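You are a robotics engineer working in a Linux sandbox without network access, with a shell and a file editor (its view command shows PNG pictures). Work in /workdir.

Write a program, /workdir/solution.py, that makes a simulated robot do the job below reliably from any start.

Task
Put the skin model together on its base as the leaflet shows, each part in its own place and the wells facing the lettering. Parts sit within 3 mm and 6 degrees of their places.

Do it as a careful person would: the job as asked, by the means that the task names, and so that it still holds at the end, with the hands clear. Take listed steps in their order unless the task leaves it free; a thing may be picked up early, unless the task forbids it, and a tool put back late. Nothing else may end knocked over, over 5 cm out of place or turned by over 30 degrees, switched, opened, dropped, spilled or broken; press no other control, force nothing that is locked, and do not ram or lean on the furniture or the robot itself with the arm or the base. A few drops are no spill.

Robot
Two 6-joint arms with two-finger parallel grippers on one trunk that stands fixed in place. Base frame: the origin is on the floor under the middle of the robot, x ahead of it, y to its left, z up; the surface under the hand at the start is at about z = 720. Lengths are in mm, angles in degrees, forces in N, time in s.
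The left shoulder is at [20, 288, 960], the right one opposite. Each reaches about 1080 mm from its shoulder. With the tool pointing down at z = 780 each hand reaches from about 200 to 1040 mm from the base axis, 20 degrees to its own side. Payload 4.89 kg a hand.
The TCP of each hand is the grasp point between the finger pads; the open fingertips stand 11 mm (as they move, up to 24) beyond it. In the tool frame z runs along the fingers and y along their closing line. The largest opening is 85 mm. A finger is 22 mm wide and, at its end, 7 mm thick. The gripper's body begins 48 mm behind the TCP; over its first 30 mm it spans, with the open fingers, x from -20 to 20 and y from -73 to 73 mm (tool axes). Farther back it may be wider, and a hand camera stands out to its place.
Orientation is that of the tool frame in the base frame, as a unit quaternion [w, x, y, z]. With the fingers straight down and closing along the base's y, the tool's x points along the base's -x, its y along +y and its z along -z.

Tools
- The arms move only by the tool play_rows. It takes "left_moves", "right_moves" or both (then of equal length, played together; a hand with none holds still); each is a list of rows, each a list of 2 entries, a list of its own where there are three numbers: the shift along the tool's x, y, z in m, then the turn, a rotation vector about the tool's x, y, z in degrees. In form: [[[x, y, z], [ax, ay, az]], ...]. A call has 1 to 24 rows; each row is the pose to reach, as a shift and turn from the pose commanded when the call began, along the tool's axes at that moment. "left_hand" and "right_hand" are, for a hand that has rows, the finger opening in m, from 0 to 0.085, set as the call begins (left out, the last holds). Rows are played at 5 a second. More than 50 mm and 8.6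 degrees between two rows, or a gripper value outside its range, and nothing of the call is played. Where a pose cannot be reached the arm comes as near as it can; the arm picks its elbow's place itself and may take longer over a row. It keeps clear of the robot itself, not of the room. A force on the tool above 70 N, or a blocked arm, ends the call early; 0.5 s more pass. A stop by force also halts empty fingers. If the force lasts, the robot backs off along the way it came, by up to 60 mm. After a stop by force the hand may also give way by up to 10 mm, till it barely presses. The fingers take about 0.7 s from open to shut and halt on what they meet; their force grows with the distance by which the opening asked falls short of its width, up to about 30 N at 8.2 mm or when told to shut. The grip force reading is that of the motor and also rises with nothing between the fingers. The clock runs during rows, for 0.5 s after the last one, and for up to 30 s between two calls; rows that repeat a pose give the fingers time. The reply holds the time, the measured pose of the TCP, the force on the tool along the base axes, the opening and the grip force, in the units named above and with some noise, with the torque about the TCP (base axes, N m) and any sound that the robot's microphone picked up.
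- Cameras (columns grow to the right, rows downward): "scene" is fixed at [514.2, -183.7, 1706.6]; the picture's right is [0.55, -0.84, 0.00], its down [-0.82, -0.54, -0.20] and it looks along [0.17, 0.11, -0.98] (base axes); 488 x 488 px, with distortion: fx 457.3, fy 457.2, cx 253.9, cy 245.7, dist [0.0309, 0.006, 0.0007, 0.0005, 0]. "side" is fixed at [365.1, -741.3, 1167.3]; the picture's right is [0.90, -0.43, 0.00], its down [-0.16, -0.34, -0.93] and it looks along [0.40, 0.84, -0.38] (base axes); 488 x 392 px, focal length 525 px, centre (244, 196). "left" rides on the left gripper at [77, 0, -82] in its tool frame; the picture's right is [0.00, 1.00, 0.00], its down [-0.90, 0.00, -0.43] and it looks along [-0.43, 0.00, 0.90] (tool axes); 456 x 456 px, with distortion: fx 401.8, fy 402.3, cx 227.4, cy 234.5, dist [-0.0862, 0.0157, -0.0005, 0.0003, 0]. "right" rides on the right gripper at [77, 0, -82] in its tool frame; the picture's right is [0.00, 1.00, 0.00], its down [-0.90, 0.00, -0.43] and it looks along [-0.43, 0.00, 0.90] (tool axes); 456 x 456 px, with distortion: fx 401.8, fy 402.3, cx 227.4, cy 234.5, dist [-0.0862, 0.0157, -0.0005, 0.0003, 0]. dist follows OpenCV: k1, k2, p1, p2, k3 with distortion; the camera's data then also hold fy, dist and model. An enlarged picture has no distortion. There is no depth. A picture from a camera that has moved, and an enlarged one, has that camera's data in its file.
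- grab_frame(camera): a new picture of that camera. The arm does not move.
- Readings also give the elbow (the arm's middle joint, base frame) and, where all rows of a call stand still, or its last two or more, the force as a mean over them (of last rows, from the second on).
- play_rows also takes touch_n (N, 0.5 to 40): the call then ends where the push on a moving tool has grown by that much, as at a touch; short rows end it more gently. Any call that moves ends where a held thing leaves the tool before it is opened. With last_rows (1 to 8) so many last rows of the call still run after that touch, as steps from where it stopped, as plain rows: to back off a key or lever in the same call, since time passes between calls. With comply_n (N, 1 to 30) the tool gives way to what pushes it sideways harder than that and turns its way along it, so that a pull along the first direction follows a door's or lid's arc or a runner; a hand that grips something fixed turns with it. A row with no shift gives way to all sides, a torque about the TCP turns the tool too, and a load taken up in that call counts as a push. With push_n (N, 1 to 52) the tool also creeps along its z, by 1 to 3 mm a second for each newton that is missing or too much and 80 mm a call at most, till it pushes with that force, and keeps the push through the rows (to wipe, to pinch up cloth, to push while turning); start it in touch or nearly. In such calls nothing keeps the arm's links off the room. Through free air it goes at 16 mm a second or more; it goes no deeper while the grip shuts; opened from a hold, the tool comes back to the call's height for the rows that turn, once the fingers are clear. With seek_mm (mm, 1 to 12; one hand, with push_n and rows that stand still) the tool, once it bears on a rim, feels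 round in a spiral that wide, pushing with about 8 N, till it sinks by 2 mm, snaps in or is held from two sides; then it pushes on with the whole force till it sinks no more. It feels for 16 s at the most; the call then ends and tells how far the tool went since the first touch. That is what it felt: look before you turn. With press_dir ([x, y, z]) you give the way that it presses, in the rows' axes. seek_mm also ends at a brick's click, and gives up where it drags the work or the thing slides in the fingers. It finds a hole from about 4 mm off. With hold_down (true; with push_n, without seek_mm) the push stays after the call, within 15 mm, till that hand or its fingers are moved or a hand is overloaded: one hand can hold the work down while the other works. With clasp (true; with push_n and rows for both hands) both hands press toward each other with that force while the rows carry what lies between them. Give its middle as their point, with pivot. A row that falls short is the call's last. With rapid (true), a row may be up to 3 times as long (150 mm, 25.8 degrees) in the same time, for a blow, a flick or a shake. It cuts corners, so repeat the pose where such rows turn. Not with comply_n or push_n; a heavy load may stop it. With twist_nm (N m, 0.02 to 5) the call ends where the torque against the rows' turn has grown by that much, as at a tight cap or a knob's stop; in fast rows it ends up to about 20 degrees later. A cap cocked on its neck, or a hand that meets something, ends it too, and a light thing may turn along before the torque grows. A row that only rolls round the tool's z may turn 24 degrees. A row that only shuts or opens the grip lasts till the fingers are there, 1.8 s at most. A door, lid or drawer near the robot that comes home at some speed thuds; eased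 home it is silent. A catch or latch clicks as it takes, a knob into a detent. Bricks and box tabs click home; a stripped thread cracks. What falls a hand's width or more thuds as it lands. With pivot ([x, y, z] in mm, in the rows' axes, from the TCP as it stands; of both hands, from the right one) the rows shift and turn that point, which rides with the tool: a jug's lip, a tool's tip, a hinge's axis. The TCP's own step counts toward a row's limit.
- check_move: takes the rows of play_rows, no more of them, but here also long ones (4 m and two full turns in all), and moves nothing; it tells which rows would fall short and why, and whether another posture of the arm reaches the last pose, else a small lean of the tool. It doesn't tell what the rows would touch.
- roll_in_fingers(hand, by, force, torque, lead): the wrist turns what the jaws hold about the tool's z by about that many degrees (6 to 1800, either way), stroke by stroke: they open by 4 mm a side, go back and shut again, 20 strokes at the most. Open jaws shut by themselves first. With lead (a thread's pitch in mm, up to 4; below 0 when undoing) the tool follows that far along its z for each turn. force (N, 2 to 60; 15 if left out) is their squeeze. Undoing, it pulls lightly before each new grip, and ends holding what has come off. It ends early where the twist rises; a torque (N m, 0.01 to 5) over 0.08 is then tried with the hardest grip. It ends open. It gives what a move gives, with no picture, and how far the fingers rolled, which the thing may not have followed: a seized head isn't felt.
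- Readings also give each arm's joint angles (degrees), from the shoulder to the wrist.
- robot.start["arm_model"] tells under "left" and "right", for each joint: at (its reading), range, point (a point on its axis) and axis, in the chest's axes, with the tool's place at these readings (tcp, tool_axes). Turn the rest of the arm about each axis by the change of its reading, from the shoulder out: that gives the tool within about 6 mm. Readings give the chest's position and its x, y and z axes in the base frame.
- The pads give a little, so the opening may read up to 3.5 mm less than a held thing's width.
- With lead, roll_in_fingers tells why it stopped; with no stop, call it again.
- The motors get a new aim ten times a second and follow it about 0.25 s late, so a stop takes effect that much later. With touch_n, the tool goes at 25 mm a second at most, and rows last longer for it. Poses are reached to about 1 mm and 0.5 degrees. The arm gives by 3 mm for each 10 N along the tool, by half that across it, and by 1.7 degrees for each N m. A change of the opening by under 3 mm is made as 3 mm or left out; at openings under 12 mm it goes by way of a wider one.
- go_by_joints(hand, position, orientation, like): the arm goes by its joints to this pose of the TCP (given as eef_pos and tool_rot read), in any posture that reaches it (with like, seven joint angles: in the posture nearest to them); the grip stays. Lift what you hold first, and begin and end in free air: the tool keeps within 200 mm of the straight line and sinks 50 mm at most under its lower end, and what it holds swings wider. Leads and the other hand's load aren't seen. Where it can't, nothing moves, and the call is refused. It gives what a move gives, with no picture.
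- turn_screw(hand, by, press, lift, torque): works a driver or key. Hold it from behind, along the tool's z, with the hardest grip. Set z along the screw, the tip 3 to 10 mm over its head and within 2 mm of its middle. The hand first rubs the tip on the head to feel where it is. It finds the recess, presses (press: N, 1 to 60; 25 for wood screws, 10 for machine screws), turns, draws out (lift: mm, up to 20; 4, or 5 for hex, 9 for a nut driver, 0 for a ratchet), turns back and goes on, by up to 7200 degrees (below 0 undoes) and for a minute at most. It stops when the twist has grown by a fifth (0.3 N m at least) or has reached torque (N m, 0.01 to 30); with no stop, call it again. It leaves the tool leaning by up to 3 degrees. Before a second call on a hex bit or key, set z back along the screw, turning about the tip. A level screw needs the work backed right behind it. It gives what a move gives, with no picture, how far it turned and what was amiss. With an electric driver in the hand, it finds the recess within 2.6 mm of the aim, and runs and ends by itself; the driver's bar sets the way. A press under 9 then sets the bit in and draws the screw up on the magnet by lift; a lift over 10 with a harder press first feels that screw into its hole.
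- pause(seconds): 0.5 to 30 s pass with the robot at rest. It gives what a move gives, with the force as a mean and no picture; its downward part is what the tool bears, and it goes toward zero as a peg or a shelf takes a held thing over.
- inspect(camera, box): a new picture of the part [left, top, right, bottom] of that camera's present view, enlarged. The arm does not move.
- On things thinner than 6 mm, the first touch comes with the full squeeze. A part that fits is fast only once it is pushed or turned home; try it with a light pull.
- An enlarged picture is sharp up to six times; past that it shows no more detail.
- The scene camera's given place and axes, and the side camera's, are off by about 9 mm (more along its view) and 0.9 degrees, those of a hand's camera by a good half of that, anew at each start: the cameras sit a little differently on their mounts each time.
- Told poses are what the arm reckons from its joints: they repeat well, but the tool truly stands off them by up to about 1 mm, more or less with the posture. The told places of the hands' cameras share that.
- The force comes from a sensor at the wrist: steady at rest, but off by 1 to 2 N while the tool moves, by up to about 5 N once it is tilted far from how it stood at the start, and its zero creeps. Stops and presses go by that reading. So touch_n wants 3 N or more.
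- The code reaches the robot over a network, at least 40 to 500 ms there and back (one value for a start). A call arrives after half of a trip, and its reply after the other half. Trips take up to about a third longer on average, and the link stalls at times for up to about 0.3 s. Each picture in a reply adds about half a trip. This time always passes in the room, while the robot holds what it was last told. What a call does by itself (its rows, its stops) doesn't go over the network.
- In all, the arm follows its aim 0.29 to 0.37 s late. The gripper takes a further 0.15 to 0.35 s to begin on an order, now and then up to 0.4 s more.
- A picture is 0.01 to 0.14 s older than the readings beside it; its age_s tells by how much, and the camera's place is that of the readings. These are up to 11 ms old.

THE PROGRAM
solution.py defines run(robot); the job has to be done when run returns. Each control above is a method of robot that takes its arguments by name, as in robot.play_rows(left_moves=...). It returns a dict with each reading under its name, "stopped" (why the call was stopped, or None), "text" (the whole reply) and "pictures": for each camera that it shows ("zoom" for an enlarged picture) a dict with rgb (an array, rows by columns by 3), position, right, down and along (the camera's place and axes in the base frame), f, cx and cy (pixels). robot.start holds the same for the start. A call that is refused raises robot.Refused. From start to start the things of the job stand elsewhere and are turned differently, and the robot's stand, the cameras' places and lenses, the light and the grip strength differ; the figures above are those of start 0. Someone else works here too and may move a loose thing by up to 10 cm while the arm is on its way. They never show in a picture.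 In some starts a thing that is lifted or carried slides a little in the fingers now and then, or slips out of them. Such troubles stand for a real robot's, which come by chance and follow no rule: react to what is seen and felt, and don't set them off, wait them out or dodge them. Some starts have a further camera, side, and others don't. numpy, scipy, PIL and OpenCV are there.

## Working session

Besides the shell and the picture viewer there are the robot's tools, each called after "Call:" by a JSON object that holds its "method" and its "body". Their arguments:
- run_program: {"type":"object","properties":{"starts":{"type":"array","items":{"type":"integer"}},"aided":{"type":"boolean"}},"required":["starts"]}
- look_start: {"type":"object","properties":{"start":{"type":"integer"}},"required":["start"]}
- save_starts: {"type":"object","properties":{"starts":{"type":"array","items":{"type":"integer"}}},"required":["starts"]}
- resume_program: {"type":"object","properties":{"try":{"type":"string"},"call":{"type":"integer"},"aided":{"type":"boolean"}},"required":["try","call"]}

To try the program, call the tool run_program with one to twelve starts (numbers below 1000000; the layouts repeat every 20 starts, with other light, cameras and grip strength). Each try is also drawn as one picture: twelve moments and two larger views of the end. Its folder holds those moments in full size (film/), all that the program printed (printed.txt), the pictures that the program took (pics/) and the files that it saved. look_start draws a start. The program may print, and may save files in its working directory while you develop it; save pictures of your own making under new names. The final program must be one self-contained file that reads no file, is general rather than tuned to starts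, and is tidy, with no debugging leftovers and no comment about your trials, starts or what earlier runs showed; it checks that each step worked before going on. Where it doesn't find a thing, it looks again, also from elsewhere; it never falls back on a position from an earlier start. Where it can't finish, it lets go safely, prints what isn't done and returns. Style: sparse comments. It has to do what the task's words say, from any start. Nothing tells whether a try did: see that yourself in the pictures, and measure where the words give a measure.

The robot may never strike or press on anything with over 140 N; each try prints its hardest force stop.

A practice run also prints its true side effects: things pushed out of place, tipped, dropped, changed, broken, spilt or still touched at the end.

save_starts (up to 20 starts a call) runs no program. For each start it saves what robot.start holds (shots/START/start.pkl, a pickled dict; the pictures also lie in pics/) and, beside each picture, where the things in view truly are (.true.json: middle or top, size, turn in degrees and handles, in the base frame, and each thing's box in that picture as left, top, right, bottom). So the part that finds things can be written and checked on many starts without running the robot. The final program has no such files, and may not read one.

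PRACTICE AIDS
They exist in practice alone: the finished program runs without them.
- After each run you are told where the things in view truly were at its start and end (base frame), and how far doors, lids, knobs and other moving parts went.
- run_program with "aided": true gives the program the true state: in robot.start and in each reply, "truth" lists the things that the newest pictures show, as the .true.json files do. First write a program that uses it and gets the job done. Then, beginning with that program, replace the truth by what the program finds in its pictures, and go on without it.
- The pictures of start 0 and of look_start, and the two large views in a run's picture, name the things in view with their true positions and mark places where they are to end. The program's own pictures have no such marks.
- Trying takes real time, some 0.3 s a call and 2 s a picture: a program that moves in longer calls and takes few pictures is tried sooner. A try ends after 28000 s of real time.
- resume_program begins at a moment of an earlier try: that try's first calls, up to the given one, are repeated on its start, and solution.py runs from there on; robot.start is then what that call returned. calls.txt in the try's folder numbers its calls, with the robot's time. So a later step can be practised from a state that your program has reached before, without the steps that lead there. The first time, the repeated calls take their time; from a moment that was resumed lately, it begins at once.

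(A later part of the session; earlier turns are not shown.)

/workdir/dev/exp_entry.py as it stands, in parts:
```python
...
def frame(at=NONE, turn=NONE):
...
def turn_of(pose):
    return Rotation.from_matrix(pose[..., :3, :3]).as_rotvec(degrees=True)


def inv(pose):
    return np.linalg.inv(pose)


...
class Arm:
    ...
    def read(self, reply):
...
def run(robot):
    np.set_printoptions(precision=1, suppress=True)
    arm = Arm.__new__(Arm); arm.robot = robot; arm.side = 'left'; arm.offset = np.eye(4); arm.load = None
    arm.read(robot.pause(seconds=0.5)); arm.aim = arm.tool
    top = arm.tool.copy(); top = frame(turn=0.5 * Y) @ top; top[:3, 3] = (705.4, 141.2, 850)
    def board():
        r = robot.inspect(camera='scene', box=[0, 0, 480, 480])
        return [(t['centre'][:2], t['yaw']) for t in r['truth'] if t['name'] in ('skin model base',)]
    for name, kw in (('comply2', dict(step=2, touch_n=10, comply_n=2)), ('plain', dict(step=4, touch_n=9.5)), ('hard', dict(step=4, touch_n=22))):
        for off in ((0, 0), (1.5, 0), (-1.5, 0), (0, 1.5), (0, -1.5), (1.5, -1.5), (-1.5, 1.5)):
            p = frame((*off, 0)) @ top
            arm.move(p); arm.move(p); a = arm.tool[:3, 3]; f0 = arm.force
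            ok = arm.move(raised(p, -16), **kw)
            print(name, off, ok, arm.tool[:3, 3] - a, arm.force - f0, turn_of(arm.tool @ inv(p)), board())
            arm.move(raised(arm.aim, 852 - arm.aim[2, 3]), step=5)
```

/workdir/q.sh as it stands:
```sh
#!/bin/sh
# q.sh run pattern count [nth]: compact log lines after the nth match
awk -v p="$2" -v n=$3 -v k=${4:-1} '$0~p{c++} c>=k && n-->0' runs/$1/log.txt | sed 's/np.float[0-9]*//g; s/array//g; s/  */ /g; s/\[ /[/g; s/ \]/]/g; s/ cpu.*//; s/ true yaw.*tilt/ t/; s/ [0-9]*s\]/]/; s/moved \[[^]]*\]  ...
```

Call:
{"method": "resume_program", "body": {"try": "032_start5974", "call": 56, "aided": true}}

```text
start 5974: the program ran to its end; ended at 313 s after 106 calls; force stops 0; side effects: skin fat is still touched; picture: runs/033_start5974/film.png
truly, at the start (base frame, mm): fat layer middle [817.0, 288.0, 741.0], turned 1.0 degrees; dermis layer middle [870.0, 10.0, 746.0], turned -90.0 degrees; epidermis layer middle [851.0, 197.0, 734.0], turned -178.0 degrees; model artery middle [750.0, 340.0, 742.0], turned -90.0 degrees; model vein middle [750.0, -60.0, 742.0], turned -90.0 degrees; hair follicle middle [660.0, 365.0, 762.0], turned -90.0 degrees; sweat gland middle [683.0, 14.0, 751.0], turned 63.0 degrees; nerve ending middle [671.0, 444.0, 740.0], turned 142.0 degrees; hair follicle middle [660.0, -85.0, 762.0], turned -90.0 degrees; yellow toner plug middle [642.0, -184.0, 726.0], turned 90.0 degrees; purple toner plug middle [642.0, -227.0, 726.0], turned 90.0 degrees; yellow toner plug middle [702.0, -206.0, 726.0], turned 90.0 degrees; purple toner plug middle [702.0, -248.0, 726.0], turned 90.0 degrees; red toner plug middle [642.0, -269.0, 726.0], turned 90.0 degrees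; red toner plug middle [702.0, -290.0, 726.0], turned 90.0 degrees; orange toner plug middle [642.0, -312.0, 726.0], turned 90.0 degrees
truly, at the end (base frame, mm): fat layer middle [703.0, 141.0, 840.0], turned -90.0 degrees; dermis layer middle [870.0, 10.0, 746.0], turned -90.0 degrees; epidermis layer middle [851.0, 197.0, 734.0], turned -178.0 degrees; model artery middle [750.0, 340.0, 742.0], turned -90.0 degrees; model vein middle [750.0, -60.0, 742.0], turned -90.0 degrees; hair follicle middle [660.0, 365.0, 762.0], turned -90.0 degrees; sweat gland middle [683.0, 14.0, 751.0], turned 63.0 degrees; nerve ending middle [671.0, 444.0, 740.0], turned 142.0 degrees; hair follicle middle [660.0, -85.0, 762.0], turned -90.0 degrees; skin model base middle [705.0, 140.0, 776.0], turned -90.0 degrees; parts board middle [765.0, 140.0, 731.0], turned -90.0 degrees; skin model leaflet middle [1040.0, 140.0, 853.0], turned -90.0 degrees; yellow toner plug middle [642.0, -184.0, 726.0], turned 90.0 degrees; yellow toner plug middle [702.0, -206.0, 726.0], turned 90.0 degrees; purple toner plug middle [642.0, -227.0, 726.0], turned 90.0 degrees; yellow toner lead middle [843.0, -194.0, 722.0]
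comply2 (0, 0) True [  0.6   0.  -16. ] [ 0.1 -0.1  1.3] [ 0.2 -0.  -0.1] [([705.0, 140.0], -90.0)]
comply2 (1.5, 0) True [  0.1   0.4 -15.8] [0.  0.1 0.7] [-0.3  0.1 -0.1] [([705.0, 140.0], -90.0)]
comply2 (-1.5, 0) True [  1.7   0.5 -16.1] [0.8 0.2 0.9] [ 0.1 -0.4 -0. ] [([705.0, 140.0], -90.0)]
comply2 (0, 1.5) True [  0.5  -0.5 -15.3] [ 0.  -0.3  0.2] [-0.2 -0.   0.1] [([705.0, 140.0], -90.0)]
comply2 (0, -1.5) False [-0.5  0.9 -3. ] [-0.3  0.7  0. ] [ 0.1 -0.3  0.1] [([705.0, 140.0], -90.0)]
comply2 (1.5, -1.5) False [-0.2  1.1 -2.6] [-0.5  1.5  1. ] [ 0.2 -0.3  0.1] [([705.0, 140.0], -90.0)]
comply2 (-1.5, 1.5) True [  1.1  -0.3 -15.9] [-0.4 -0.8  0.1] [ 0.  -0.2  0.1] [([705.0, 140.0], -90.0)]
plain (0, 0) True [  0.3   0.1 -15.9] [-0.2  0.2  0.4] [ 0.  -0.2  0.1] [([705.0, 140.0], -90.0)]
plain (1.5, 0) False [-0.2  0.4 -2.2] [-2.   0.1 -0.1] [ 0.2  0.1 -0.2] [([705.0, 140.0], -90.0)]
plain (-1.5, 0) True [  1.    0.6 -16.1] [ 2.2 -1.1  0.6] [ 0.1 -0.1  0.2] [([705.0, 140.0], -90.0)]
plain (0, 1.5) True [  0.1  -1.1 -15.4] [ 0.6 -1.4 -0.1] [-0.2 -0.2  0.1] [([705.0, 140.0], -90.0)]
plain (0, -1.5) False [ 0.   1.1 -3.9] [-0.2  1.7 -0.8] [ 0.   0.1 -0. ] [([705.0, 140.0], -90.0)]
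plain (1.5, -1.5) False [-0.4  1.7 -2.2] [-1.   1.   1.3] [-0.  -0.  -0.1] [([705.0, 140.0], -90.0)]
plain (-1.5, 1.5) True [  0.9  -0.6 -15. ] [ 2.9 -1.1  0.4] [-0.1 -0.3 -0. ] [([705.0, 140.0], -90.0)]
hard (0, 0) True [  0.1  -0.5 -16.6] [0.1 0.1 0.5] [-0.1 -0.1 -0.1] [([705.0, 140.0], -90.0)]
hard (1.5, 0) True [ -1.4   0.8 -16. ] [-3.3  0.4  2.1] [ 0.2  0.5 -0.1] [([705.0, 140.0], -90.0)]
hard (-1.5, 0) True [  0.9   0.4 -15.6] [ 2.6 -1.5  1.2] [-0.  -0.3 -0.1] [([705.0, 140.0], -90.0)]
hard (0, 1.5) True [  0.2  -0.5 -15.8] [ 0.2 -3.   0.9] [ 0.2  0.2 -0.1] [([704.0, 140.0], -90.0)]
hard (0, -1.5) True [  0.5   0.9 -15.4] [-0.7  4.8  2.1] [ 0.3 -0.2  0.2] [([704.0, 140.0], -90.0)]
hard (1.5, -1.5) False [-0.8  0.7 -6. ] [ 0.7 -2.8 -5.3] [ 0.2  0.2 -0.1] [([705.0, 140.0], -90.0)]
hard (-1.5, 1.5) True [  0.4  -1.2 -16.3] [ 1.6 -3.   1.9] [-0.1 -0.3 -0. ] [([705.0, 140.0], -90.0)]
```

```bash
cd /workdir && cp solution.py dev/exp_entry.py && cp dev/final_031.py solution.py
```

```text
(no output)
```

```bash
cd /workdir && python3 - <<'E'
s=open('dev/exp_entry.py').read()
a=s.index("    for name, kw in"); b=s.index("            p = frame((*off")
s=s[:a]+"""    for name, kw in (('c15', dict(step=2, touch_n=15, comply_n=2)), ('c20', dict(step=4, touch_n=20, comply_n=2))):
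        for off in ((2, 0), (-2, 0), (0, 2), (0, -1.5), (0, -2), (1.5, -1.5), (-1.5, -1.5)):
"""+s[b:]
s=s.replace(", turn_of(arm.tool @ inv(p)), board())",", board()[0][0])")
open('solution.py','w').write(s)
E
```

```text
(no output)
```

Call:
{"method": "resume_program", "body": {"try": "032_start5974", "call": 56, "aided": true}}

```text
start 5974: the program ran to its end; ended at 263 s after 71 calls; force stops 0; side effects: skin fat is still touched; picture: runs/034_start5974/film.png
truly, at the start (base frame, mm): fat layer middle [817.0, 288.0, 741.0], turned 1.0 degrees; dermis layer middle [870.0, 10.0, 746.0], turned -90.0 degrees; epidermis layer middle [851.0, 197.0, 734.0], turned -178.0 degrees; model artery middle [750.0, 340.0, 742.0], turned -90.0 degrees; model vein middle [750.0, -60.0, 742.0], turned -90.0 degrees; hair follicle middle [660.0, 365.0, 762.0], turned -90.0 degrees; sweat gland middle [683.0, 14.0, 751.0], turned 63.0 degrees; nerve ending middle [671.0, 444.0, 740.0], turned 142.0 degrees; hair follicle middle [660.0, -85.0, 762.0], turned -90.0 degrees; yellow toner plug middle [642.0, -184.0, 726.0], turned 90.0 degrees; purple toner plug middle [642.0, -227.0, 726.0], turned 90.0 degrees; yellow toner plug middle [702.0, -206.0, 726.0], turned 90.0 degrees; purple toner plug middle [702.0, -248.0, 726.0], turned 90.0 degrees; red toner plug middle [642.0, -269.0, 726.0], turned 90.0 degrees; red toner plug middle [702.0, -290.0, 726.0], turned 90.0 degrees; orange toner plug middle [642.0, -312.0, 726.0], turned 90.0 degrees
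truly, at the end (base frame, mm): fat layer middle [705.0, 140.0, 840.0], turned -90.0 degrees; dermis layer middle [870.0, 10.0, 746.0], turned -90.0 degrees; epidermis layer middle [851.0, 197.0, 734.0], turned -178.0 degrees; model artery middle [750.0, 340.0, 742.0], turned -90.0 degrees; model vein middle [750.0, -60.0, 742.0], turned -90.0 degrees; hair follicle middle [660.0, 365.0, 762.0], turned -90.0 degrees; sweat gland middle [683.0, 14.0, 751.0], turned 63.0 degrees; nerve ending middle [671.0, 444.0, 740.0], turned 142.0 degrees; hair follicle middle [660.0, -85.0, 762.0], turned -90.0 degrees; skin model base middle [705.0, 140.0, 776.0], turned -90.0 degrees; parts board middle [765.0, 140.0, 731.0], turned -90.0 degrees; skin model leaflet middle [1040.0, 140.0, 853.0], turned -90.0 degrees; yellow toner plug middle [642.0, -184.0, 726.0], turned 90.0 degrees; yellow toner plug middle [702.0, -206.0, 726.0], turned 90.0 degrees; purple toner plug middle [642.0, -227.0, 726.0], turned 90.0 degrees; yellow toner lead middle [843.0, -194.0, 722.0]
c15 (2, 0) True [ -0.3   0.6 -15.9] [-0.2 -0.3  1.4] [705.0, 140.0]
c15 (-2, 0) True [  2.7   0.2 -16.5] [ 0.1 -0.2  0.7] [705.0, 140.0]
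c15 (0, 2) True [ -0.9  -0.8 -15.3] [0.5 0.2 1.5] [705.0, 140.0]
c15 (0, -1.5) True [  0.2   1.8 -15.8] [-1.2 -0.3  0.2] [705.0, 140.0]
c15 (0, -2) True [  0.    2.2 -15.1] [0.8 0.2 0.1] [705.0, 140.0]
c15 (1.5, -1.5) False [-0.8  0.8 -3.6] [-1.1  0.1 -1.4] [705.0, 140.0]
c15 (-1.5, -1.5) True [  1.3   1.2 -15.1] [ 0.  -0.1  0.6] [705.0, 140.0]
c20 (2, 0) False [-1.7 -0.1 -5.2] [-4.   0.7  0.6] [705.0, 140.0]
c20 (-2, 0) True [  1.3   0.6 -15.8] [ 0.2 -0.1  0.3] [705.0, 140.0]
c20 (0, 2) True [ -1.2  -2.3 -16. ] [0.9 1.6 0.2] [705.0, 140.0]
c20 (0, -1.5) True [  0.2   2.1 -17. ] [ 0.4 -0.6 -0.3] [705.0, 140.0]
c20 (0, -2) True [  0.9   1.7 -15.2] [-0.4  0.6  1.1] [705.0, 140.0]
c20 (1.5, -1.5) True [ -1.3   0.5 -13.6] [ 2.  -1.6 -0.6] [705.0, 140.0]
c20 (-1.5, -1.5) True [  3.2   0.4 -16.1] [-0.8  0.2  0.8] [705.0, 140.0]
```

```bash
cd /workdir && cp dev/final_031.py solution.py; ./q.sh 028_start107 "check_load epidermis" 40 | grep -v model | uniq -w 24 | cut -c1-100 | head -18
```

```text
[526] check_load epidermis 0.96 at [712.9 36.7 883.5] z [0.1 0] 
[528] play right [713.0, 35.6, 870.7] F [-0.1, -0.4, -0.4] w 56.0 
[530] check_load epidermis 0.93 at [713.4 35.4 850.6] z [0 0] 
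[531] play right [712.9, 36.2, 850.0] F [-0.9, -1.0, 0.8] w 56.0 TOUCH8
[534] check_load epidermis 0.97 at [713 36.7 833.6] z [-0.1 -0.5] 
[535] play right [712.4, 35.9, 849.3] F [-1.2, -0.8, 0.8] w 56.0 TOUCH5
[538] check_load epidermis 0.95 at [712.7 36.1 833.1] z [-0.1 -0.2] 
[539] play right [713.0, 35.5, 849.3] F [-1.9, -1.1, -0.4] w 56.0 TOUCH5
[542] check_load epidermis 0.91 at [714.3 35.2 833.4] z [-0.1 -0.9] 
[543] play right [712.7, 36.1, 848.8] F [0.2, -2.6, -0.5] w 56.0 TOUCH5
[546] check_load epidermis 0.96 at [712.8 35.9 831.9] z [-0.2 -3.2] 
[547] play right [712.7, 38.0, 849.3] F [-0.3, -0.7, 0.3] w 56.0 TOUCH5
[550] check_load epidermis 0.95 at [712.6 38 833.7] z [-0.3 -0.4] 
[551] play right [712.5, 37.3, 839.5] F [-1.4, -0.7, 5.9] w 56.0 
[557] confirm epidermis 0.94 at [712.9 35.8 819.8] z [-0.4 0] 
[558] advance epidermis done=True (([0, 0, 0]), (1.2445964518237151e-17))
[561] trim artery 0.82 at [712.1 51.8 776.9] z [-0 0.1] 
[563] trim vein 0.73 at [712.4 19.8 776.9] z [-0 0.1] 
```

```bash
cd /workdir && md5sum solution.py dev/final_031.py && wc -l src/* && cat mk.sh && cat src/f_job.py
```

```text
966c72275db6fc47713ad94e54aba2a1  solution.py
966c72275db6fc47713ad94e54aba2a1  dev/final_031.py
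  189 src/a_geom.py
  320 src/b_shapes.py
  338 src/c_vision.py
  107 src/d_arm.py
  338 src/e_bench.py
  400 src/f_job.py
 1692 total
cd /workdir
python3 build.py lib.py src/e_bench.py src/f_job.py
python3 build.py dbg.py src/e_bench.py src/f_job.py dev/debug.py
if [ "$1" = final ]; then cp lib.py solution.py; else cp dbg.py solution.py; fi
python3 -m pyflakes lib.py 2>/dev/null; python3 -c "import lib"
if [ "$1" = drop ]; then sed -i "s/^_DROPS = \[\]/_DROPS = '$2'.split(',')/" solution.py; fi
# The job

Plan = namedtuple("Plan", "cost arm grip held goal")
Push = namedtuple("Push", "arm first last goal")


class Job(Bench):
    """Takes the parts one by one to their seats."""

    def __init__(self, robot):
        super().__init__(robot)
        self.robot = robot
        self.shaken = False

    @staticmethod
    def stance(arm, poses, grip, obstacles, costs, limit):
        """The cheapest of these poses of a part at which the hand can use the grip, and its cost."""
        tools = poses @ grip.pose
        lean, yaw = attitude(tools)
        costs = costs + (norm(lean) / 30) ** 2 + ((yaw + 30 * arm.outward) / 200) ** 2 + 8 * np.abs(tools[:, 2, 1])
        costs[(norm(lean) > 53) | (np.abs(yaw) > 135)] = np.inf
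        costs += 5 * arm.snagged(tools)
        best = None
        for index in np.argsort(costs):
            if costs[index] >= limit:
                break
            hand = np.concatenate([boxes(raised(tools[index], up), hand_blocks(grip.opening)) for up in (0, 20, 45)])
            room = clearance(hand, obstacles)
            cost = costs[index] + 3 * ramp(room, 2.8, 1) + ramp(room, 10, 1)
            if room > 1 and cost < limit and all(arm.reaches(raised(tools[index], up)) for up in (0, 110)):
                limit, best = cost, poses[index]
        return limit, best

    def plan(self, part, start, goals, costs, limit):
        """The best arm and grip to take a part from one pose to any of some others, or None."""
        obstacles, starts, best = self.obstacles(part), part.shape.equals(start), None
        nearest = min(norm(arm.shoulder - start[:3, 3]) for arm in self.arms)
        for grip, arm in product(sorted(part.shape.grips, key=lambda grip: grip.cost), self.arms):
            cost = grip.cost + (norm(arm.shoulder - start[:3, 3]) - nearest) / 100
            taking, held = self.stance(arm, starts, grip, obstacles, cost, limit)
            if held is not None:
                total, goal = self.stance(arm, goals, grip, obstacles, taking + costs(goals @ grip.pose), limit)
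                if goal is not None:
                    limit, best = total, Plan(total, arm, grip, held, goal)
        return best

    def plan_to_seat(self, part, start, limit=14.0):
        def costs(tools):
            # Upright and, on a peg, with the jaws' flat side to the front, where the other hand watches from.
            sideways = np.abs(tools[:, :3, 1] @ self.base.pose[:3, 1]) * (part.shape.kind == "peg")
            return 3 * sideways + 99 * (angle(tools[:, :3, 2], -Z) > 33)

        return self.plan(part, start, part.shape.equals(raised(part.goal, part.shape.drop)), costs, limit)

    def spots(self, part):
        """Sets of poses in which a part would lie free, the most handy first."""
        shape, obstacles = part.shape, self.obstacles(part)
        grid = carry(self.board.pose, list(product(range(-280, 121, 40), range(-160, 161, 40), [0])))
        grid[:, 2] = self.floor(grid)
        deep, wide = shape.size[0] / 2 + 40, shape.radius + 25
        free = [at for at in grid if at[2] < self.table + BOARD_HEIGHT + 1 and norm(at - part.middle) > 30
                and clearance(boxes(frame(at), [(-deep, deep, -wide, wide, 3, 120)]), obstacles) > 1
                and abs(self.beyond_board(at)) > deep]
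        free.sort(key=lambda at: norm(at - part.middle) + at[0])
        for rest, at in product(shape.rests(), free[:4]):
            yield np.concatenate([shape.equals(frame(at, yaw * Z) @ rest) for yaw in (0, 180)])

    def plan_to_lift(self, part, start, limit=14.0):
        return self.plan(part, start, part.shape.equals(raised(start, 120)), lambda tools: 0.0, limit)

    def plan_to_spot(self, part, start):
        plans = (self.plan(part, start, goals, lambda tools: 0.0, 22.0) for goals in self.spots(part))
        return self.plan_to_lift(part, start, 30.0) and next(filter(None, plans), None)

    def plan_to_shove(self, part, plan_next):
        """A plan to push a hemmed-in part by its end till the next plan can be made."""
        obstacles, limit, best = self.obstacles(part), 14.0, None
        level, lengthwise = part.level(), part.lengthwise()
        outline = corners(boxes(level, part.shape.blocks)).reshape(-1, 3)
        for travel, way in product(range(120, 29, -15), (lengthwise, -lengthwise)):
            swept = [boxes(frame(step * way + 3 * Z) @ level, part.shape.blocks) for step in range(5, travel + 6, 15)]
            if clearance(np.concatenate(swept), obstacles) < -2:
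                continue
            if then := plan_next(part, frame((travel - 3) * way) @ level, limit - travel / 100):
                depth = (part.middle - outline) @ way
                behind = part.middle - (depth.max() + 19) * way
                behind[2] = max(outline[depth > depth.max() - 12, 2].min(), self.floor(behind[None])[0] + 3)
                limit, push = self.stroke(part, behind, way, travel, then.cost + travel / 100, limit)
                best = push or best
        return best

    def plan_to_drag(self, part):
        """A plan to drag or roll a part toward its freer side, with the fingertips on its top."""
        level, limit, best = part.level(), 14.0, None
        across = np.cross(Z, part.lengthwise())
        _, way = best_of((clearance(boxes(frame(15 * way + 3 * Z) @ level, part.shape.blocks), self.obstacles(part)),
                          way) for way in (across, -across))
        body = corners(boxes(level, part.shape.blocks))[0]
        top = body[body[:, 2] > body[:, 2].max() - 4].mean(axis=0) - 5 * Z
        for ahead in (0, 4, 7, 10):
            limit, push = self.stroke(part, top + ahead * way, way, 15, ahead / 4, limit)
            best = push or best
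        return best

    def stroke(self, part, start, way, travel, spent, limit):
        """The cheapest stroke of the shut fingers that moves a part this way, and its cost."""
        obstacles, best = self.obstacles(part), None
        for aside, tilt, turn, arm in product((0, 6, -6, 10, -10), (0, 8, -8, 16, -16), range(0, 360, 90), self.arms):
            yaw = (np.degrees(np.arctan2(way[1], way[0])) + turn + 180) % 360 - 180
            cost = spent + abs(aside) / 5 + abs(tilt) / 30 + (turn % 180 > 0) + norm(arm.shoulder - start) / 1000
            if cost >= limit or abs(yaw) > 135:
                continue
            tip = frame(start + aside * np.cross(Z, way) + abs(tilt) / 8 * Z, tilt * Y)
            first = tip @ frame(turn=yaw * Z) @ DOWN @ frame(-finger_length(0) * Z)
            last = frame((travel + (12 if turn % 180 else 8)) * way + 2 * Z) @ first
            hand = np.array([boxes(pose, hand_blocks(0)) for pose in between(first, last, 15)])
            tips, rest = (clearance(half.reshape(-1, 5, 3), obstacles) for half in np.split(hand, [4], axis=1))
            cost += 2 * ramp(rest, 10, 3) + arm.snagged(first)
            if cost < limit and tips > 2 and rest > 3 and all(arm.reaches(raised(end, 110)) for end in (first, last)):
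                limit, best = cost, Push(arm, first, last, frame(travel * way) @ part.pose)
        return limit, best

    def shove(self, part, push, dragging=False):
        arm = push.arm
        self.park(self.other(arm))
        self.approach(arm, push.first, 0)
        if not part.done:
            self.recheck(arm, part)
        arm.fingers(0)
        self.feel_down(arm, push.first, 7)
        last = raised(push.last, max(0, (arm.tool - push.first)[2, 3] - 2))
        if dragging:
            arm.move(last, step=1.5, push_n=5, comply_n=8)
        elif not arm.move(last, step=5, touch_n=7 if part.shape.kind == "layer" else 4):
            arm.snags.append(push.first)
        part.pose = frame((arm.tool - push.last)[:3, 3] * (X + Y)) @ push.goal
        back = NONE if dragging else 5 * unit((push.first - push.last)[:3, 3])
        arm.move(frame(back + 6 * Z) @ arm.aim, frame(back + 60 * Z) @ arm.aim)

    def approach(self, arm, tool, width, between_fingers=None):
        """Bring the open hand to the lowest point above this pose at which it has room to close to that width."""
        hand = hand_blocks(OPEN) + hand_blocks(arm.width)
        sweep = [block for opening in np.linspace(width, OPEN, 7) for block in hand_blocks(opening)]
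        needs = (hand, self.obstacles()), (sweep, self.obstacles(between_fingers))
        for up in range(15, 150, 5):
            if all(self.headroom(boxes(raised(tool, up), blocks), obstacles) > 9 for blocks, obstacles in needs):
                break
        self.go(arm, raised(tool, up), OPEN)

    def feel_down(self, arm, tool, short):
        if not arm.move(tool, step=5, touch_n=4) and norm(arm.tool[:3, 3] - tool[:3, 3]) > short:
            for either in self.arms:
                either.snags.append(tool)
            raise Setback("the fingers met something on their way down")

    def recheck(self, arm, part):
        """A last look at a part from right above it."""
        before = part.pose
        view = self.look(arm.camera, part.surroundings(8))
        score = self.measure(part, [view], [(1.5, 1.5, 0.1, 0.1, 0.1, 1), SLID])
        shift, turn = part.off(before)
        if score < part.shape.least - 0.1 or norm(shift) > 5 or turn > 5:
            raise Setback(f"the {part.name} is no longer where it was")

    def take(self, part, plan):
        arm, grip = plan.arm, plan.grip
        self.park(self.other(arm))
        part.pose = plan.held
        self.approach(arm, part.pose @ grip.pose, grip.opening, part)
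        self.recheck(arm, part)
        tool = part.pose @ grip.pose
        arm.move(raised(tool, arm.aim[2, 3] - tool[2, 3]), width=grip.opening)
        arm.fingers(grip.opening)
        self.feel_down(arm, tool, 1.5)
        arm.fingers(max(0, grip.span - 14))
        if not -min(4, 0.85 * grip.span) < arm.width - grip.span < 2.5:
            arm.fingers(max(grip.opening, arm.width + 8))
            part.mistaken.append(part.middle)
            raise Setback(f"the fingers did not close on the {part.name}")
        held = inv(arm.tool) @ part.pose
        squeezed = frame((held @ grip.pose)[:3, 3] * (X + Z), turn_of(held @ grip.pose) * Y)
        arm.load, arm.grip, arm.in_hand = part, grip, squeezed @ inv(grip.pose)
        part.mistaken = []
        arm.move(raised(arm.aim, 14), step=7)

    def built(self):
        return [self.base] + [part for part in self.parts if part.done]

    def sight(self, part, arms, margin=8, again=2):
        """Pictures of a part at the model, each lined up with what is already built."""
        points = np.concatenate([part.surroundings(margin), corners(boxes(part.goal, [(-30, 30, -35, 35, 0, 30)]))])
        views = [self.look(arm.camera, points) for arm in arms]
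        for arm, view in zip(arms, views):
            owners = [view]
            if arm.load:
                part.pose = arm.tool @ arm.in_hand
                owners.append(part)
            slack = Slack(owners, (0.6, 0.6, 0.6, 0.12, 0.12, 0.12), view.pose)
            wide = grown(part.solid, 3)
            fit(self.built(), [view], [slack], (2, 1.2, 0.8), lambda thing: np.concatenate([self.cover(thing), wide]))
        top = copy([thing for thing in self.built() if thing.shape.axis is None][-1])
        cover = np.concatenate([wide] + [thing.solid for thing in self.built() if thing.shape is not top.shape])
        before, score = top.pose, likeness(top, views, cover)
        best = settle(top, views, SLID, lambda thing: cover)
        if score > max(0.4, best - 0.12):
            return views
        if best < SURE or not again:
            self.base.lost = True
            raise Setback("the model is no longer where it was")
        self.base.pose = top.pose @ inv(before) @ self.base.pose
        self.carry_along()
        return self.sight(part, arms, margin, again - 1)

    def check_load(self, arm, views):
        """Measure how the part sits in the fingers now."""
        part = arm.load
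        guess = part.pose
        pads = guess @ inv(arm.in_hand) @ frame((finger_length(arm.width) - 6) * Z)
        spreads = [(3, 0.4, 3, 1, 4, 1), (3, 0.4, 9, 1, 5, 1), (8, 0.6, 8, 2, 18, 2)]
        if self.measure(part, views, spreads, pads) < part.shape.least - 0.12:
            raise Setback(f"the {part.name} does not sit in the fingers as it should")
        arm.in_hand = arm.in_hand @ inv(guess) @ part.pose

    def watchers(self, arm, travel):
        """Post the other hand where it sees the load on its way down. Returns the arms whose cameras see it."""
        part, helper = arm.load, self.other(arm)
        busy = np.concatenate([arm.solid(raised(arm.aim, -down)) for down in np.linspace(-40, travel, 5)])
        options = [(yaw * helper.outward, tilt, distance) for distance, tilt, yaw
                   in product((290, 340, 400), (42, 30), (-50, -65) if part.shape.kind == "vessel" else (-20, -40))]
        post = self.best_vantage(helper, part, options, avoid=busy)
        if post is None:
            return [arm]
        self.go(helper, raised(post, -part.stages[0] / 3), OPEN)
        return [arm, helper]

    def insert(self, arm, goal):
        """Lower the held part into its seat: by sight till it has entered, then giving way to what guides it."""
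        part = arm.load
        entry = part.stages[0]
        self.go(arm, raised(goal, entry + SAG + 8) @ inv(arm.in_hand))
        arms = self.watchers(arm, entry + SAG + 8)
        nudges = 0.9 * np.array([NONE, NONE, X, -X, Y, -Y, NONE])
        stops, aligned, hanging = 0, False, arm.force
        for _ in range(16):
            self.check_load(arm, self.sight(part, arms))
            shift, turn = part.off(part.goal)
            seated = frame(nudges[stops]) @ part.nearest(part.goal) @ inv(part.pose) @ arm.tool
            height = shift[2]
            if height < part.stages[-1] - 4 and turn < 2:
                seated = frame(GIVE * (arm.force - hanging) * (X + Y) - height * Z) @ arm.tool
            elif not aligned and height > entry + 1:
                arm.move(raised(seated, max(height, entry + 6)), raised(seated, entry + 3), step=10)
                height, aligned = entry + 3, True
                if norm(shift[:2]) > 2 or turn > 2:
                    continue
            depth = max([stage - 9 for stage in part.stages if 24 < stage < height + 5], default=-1.5)
            free = arm.move(raised(seated, height - 1), raised(seated, depth), step=4, touch_n=5 + min(stops, 3) * 1.5)
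            if arm.tool[2, 3] - seated[2, 3] < part.shape.drop + 1.5:
                self.release(arm)
                return arms
            if not free:
                stops, aligned = stops + 1, False
                if stops == len(nudges):
                    break
                arm.move(raised(arm.aim, 4))
        raise Setback(f"the {part.name} does not go into its place")

    @staticmethod
    def release(arm):
        arm.load = None
        arm.fingers(arm.grip.opening)
        arm.move(raised(arm.aim, 12), step=6)
        arm.move(raised(arm.aim, 48))

    def confirm(self, part, arms):
        """Check that a part which was just let go sits in its place."""
        arms[0].fingers(OPEN)
        part.pose = part.nearest(part.goal)
        score = settle(part, self.sight(part, arms), (2, 2, 2, 2, 2, 2), self.cover)
        for arm in arms[1:]:
            self.park(arm)
        if score > part.shape.least and part.tick_off():
            for arm in self.arms:
                arm.snags = []

    def put_down(self, arm, goal):
        part = arm.load
        above = goal @ inv(arm.in_hand)
        while self.headroom(arm.solid(above), self.obstacles(part)) < 9:
            above = raised(above, 5)
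        self.go(arm, above)
        arm.move(raised(goal, -6) @ inv(arm.in_hand), step=4, touch_n=3)
        self.release(arm)

    def advance(self, part):
        """One step with a part: seat it, or else make it easier to take."""
        if part.lost or part.pose is None:
            self.attempt(self.clear_hands, times=2)
            self.find(part)
        self.examine(part)
        if part.done:
            return
        uncovered = list(takewhile(lambda thing: thing.shape.axis is not None, reversed(self.built())))
        on_top = part.shape.kind == "layer" and any(clearance(part.solid, thing.solid) < 4 for thing in uncovered)
        if self.shaken and uncovered and not on_top:
            self.shaken = False
            for thing in uncovered:
                thing.done = False
        elif not on_top and (plan := self.plan_to_seat(part, part.pose)):
            self.take(part, plan)
            self.shaken = True
            self.confirm(part, self.insert(plan.arm, plan.goal))
            self.shaken = not part.done
        elif not on_top and part.shape.kind == "layer" and (push := self.plan_to_shove(part, self.plan_to_seat)):
            self.shove(part, push)
        elif plan := self.plan_to_spot(part, part.pose):
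            self.take(part, plan)
            self.put_down(plan.arm, plan.goal)
        elif push := self.plan_to_shove(part, self.plan_to_lift):
            self.shove(part, push)
        elif push := self.plan_to_drag(part):
            self.shove(part, push, dragging=True)
        else:
            part.mistaken.append(part.middle)
            raise Setback(f"there is no way to take the {part.name}")

    def trim(self, vessel):
        """See that a covered vessel sticks out alike at both ends; if it has slid, push it back by one of them."""
        self.follow_base()
        arm, vessel.pose = self.nearer_arm(vessel.middle), vessel.goal
        self.park(self.other(arm))
        self.go(arm, arm.camera.vantage(vessel.middle, -90 * arm.outward, 0, 300), OPEN)
        views, cover, results = self.sight(vessel, [arm], margin=45), self.cover(vessel), []
        for vessel.pose in vessel.goal @ frame(np.outer(range(-66, 67), Y)):
            results.append((likeness(vessel, views, cover), vessel.pose))
        vessel.pose = best_of(results)[1]
        if settle(vessel, views, (0.2, 1, 0.1, 0.1, 0.1, 0.5), self.cover, vessel.pose) < vessel.shape.least:
            raise Setback(f"the {vessel.name} is not to be seen in its groove")
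        shift, _ = vessel.off(vessel.goal)
        if norm(shift) > 1.6:
            behind = vessel.middle + (vessel.shape.size[1] / 2 + 19) * unit(shift) - 8 * Z
            if push := self.stroke(vessel, behind, -unit(shift), norm(shift), 0, 14.0)[1]:
                self.shove(vessel, push)
            raise Setback(f"the {vessel.name} has slid along its groove")

    def unload(self, arm):
        """Lay down what is held: at a free spot, or else right below the hand."""
        part, obstacles = arm.load, self.obstacles(arm.load)
        goals = (self.stance(arm, poses, arm.grip, obstacles, 0.0, 20.0)[1] for poses in self.spots(part))
        if (goal := next((goal for goal in goals if goal is not None), None)) is not None:
            self.attempt(partial(self.put_down, arm, goal))
        if arm.load:
            arm.move(raised(arm.aim, self.table - part.middle[2]), step=4, touch_n=3)
            self.release(arm)

    def let_fall(self, part):
        """Reckon with a part that was let go as lying on what is below it, perhaps on edge."""
        while clearance(boxes(raised(part.pose, -40), part.shape.blocks), self.obstacles(part)) > 0:
            part.pose = raised(part.pose, -5)

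    def clear_hands(self):
        for part in self.missing():
            if part.pose is not None and all(arm.load is not part for arm in self.arms):
                self.let_fall(part)
        for arm in sorted(self.arms, key=lambda arm: (arm.load is not None, arm.tool[0, 3])):
            if arm.load:
                self.unload(arm)
            self.park(arm)

    def attempt(self, step, times=1):
        for _ in range(times):
            try:
                step()
                return True
            except (Setback, self.robot.Refused) as setback:
                print(f"Setback: {setback}.")
        return False

    def missing(self):
        return [part for part in self.parts if not part.done]

    def assemble(self):
        if self.attempt(self.prepare, times=3):
            while self.missing() and (part := self.missing()[0]).tries < TRIES:
                part.tries += 1
                part.lost = not self.attempt(partial(self.advance, part))
        if not self.missing():
            for vessel in (part for part in self.parts if part.shape.kind == "vessel"):
                vessel.done = self.attempt(partial(self.trim, vessel), times=4)


def run(robot):
    job = Job(robot)
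    try:
        job.assemble()
    finally:
        if not job.attempt(job.clear_hands, times=3):
            print("The hands could not be taken clear.")
        names = ", ".join(part.name for part in job.missing())
        print(f"Not in place: {names}." if names else "The skin model is put together.")
```

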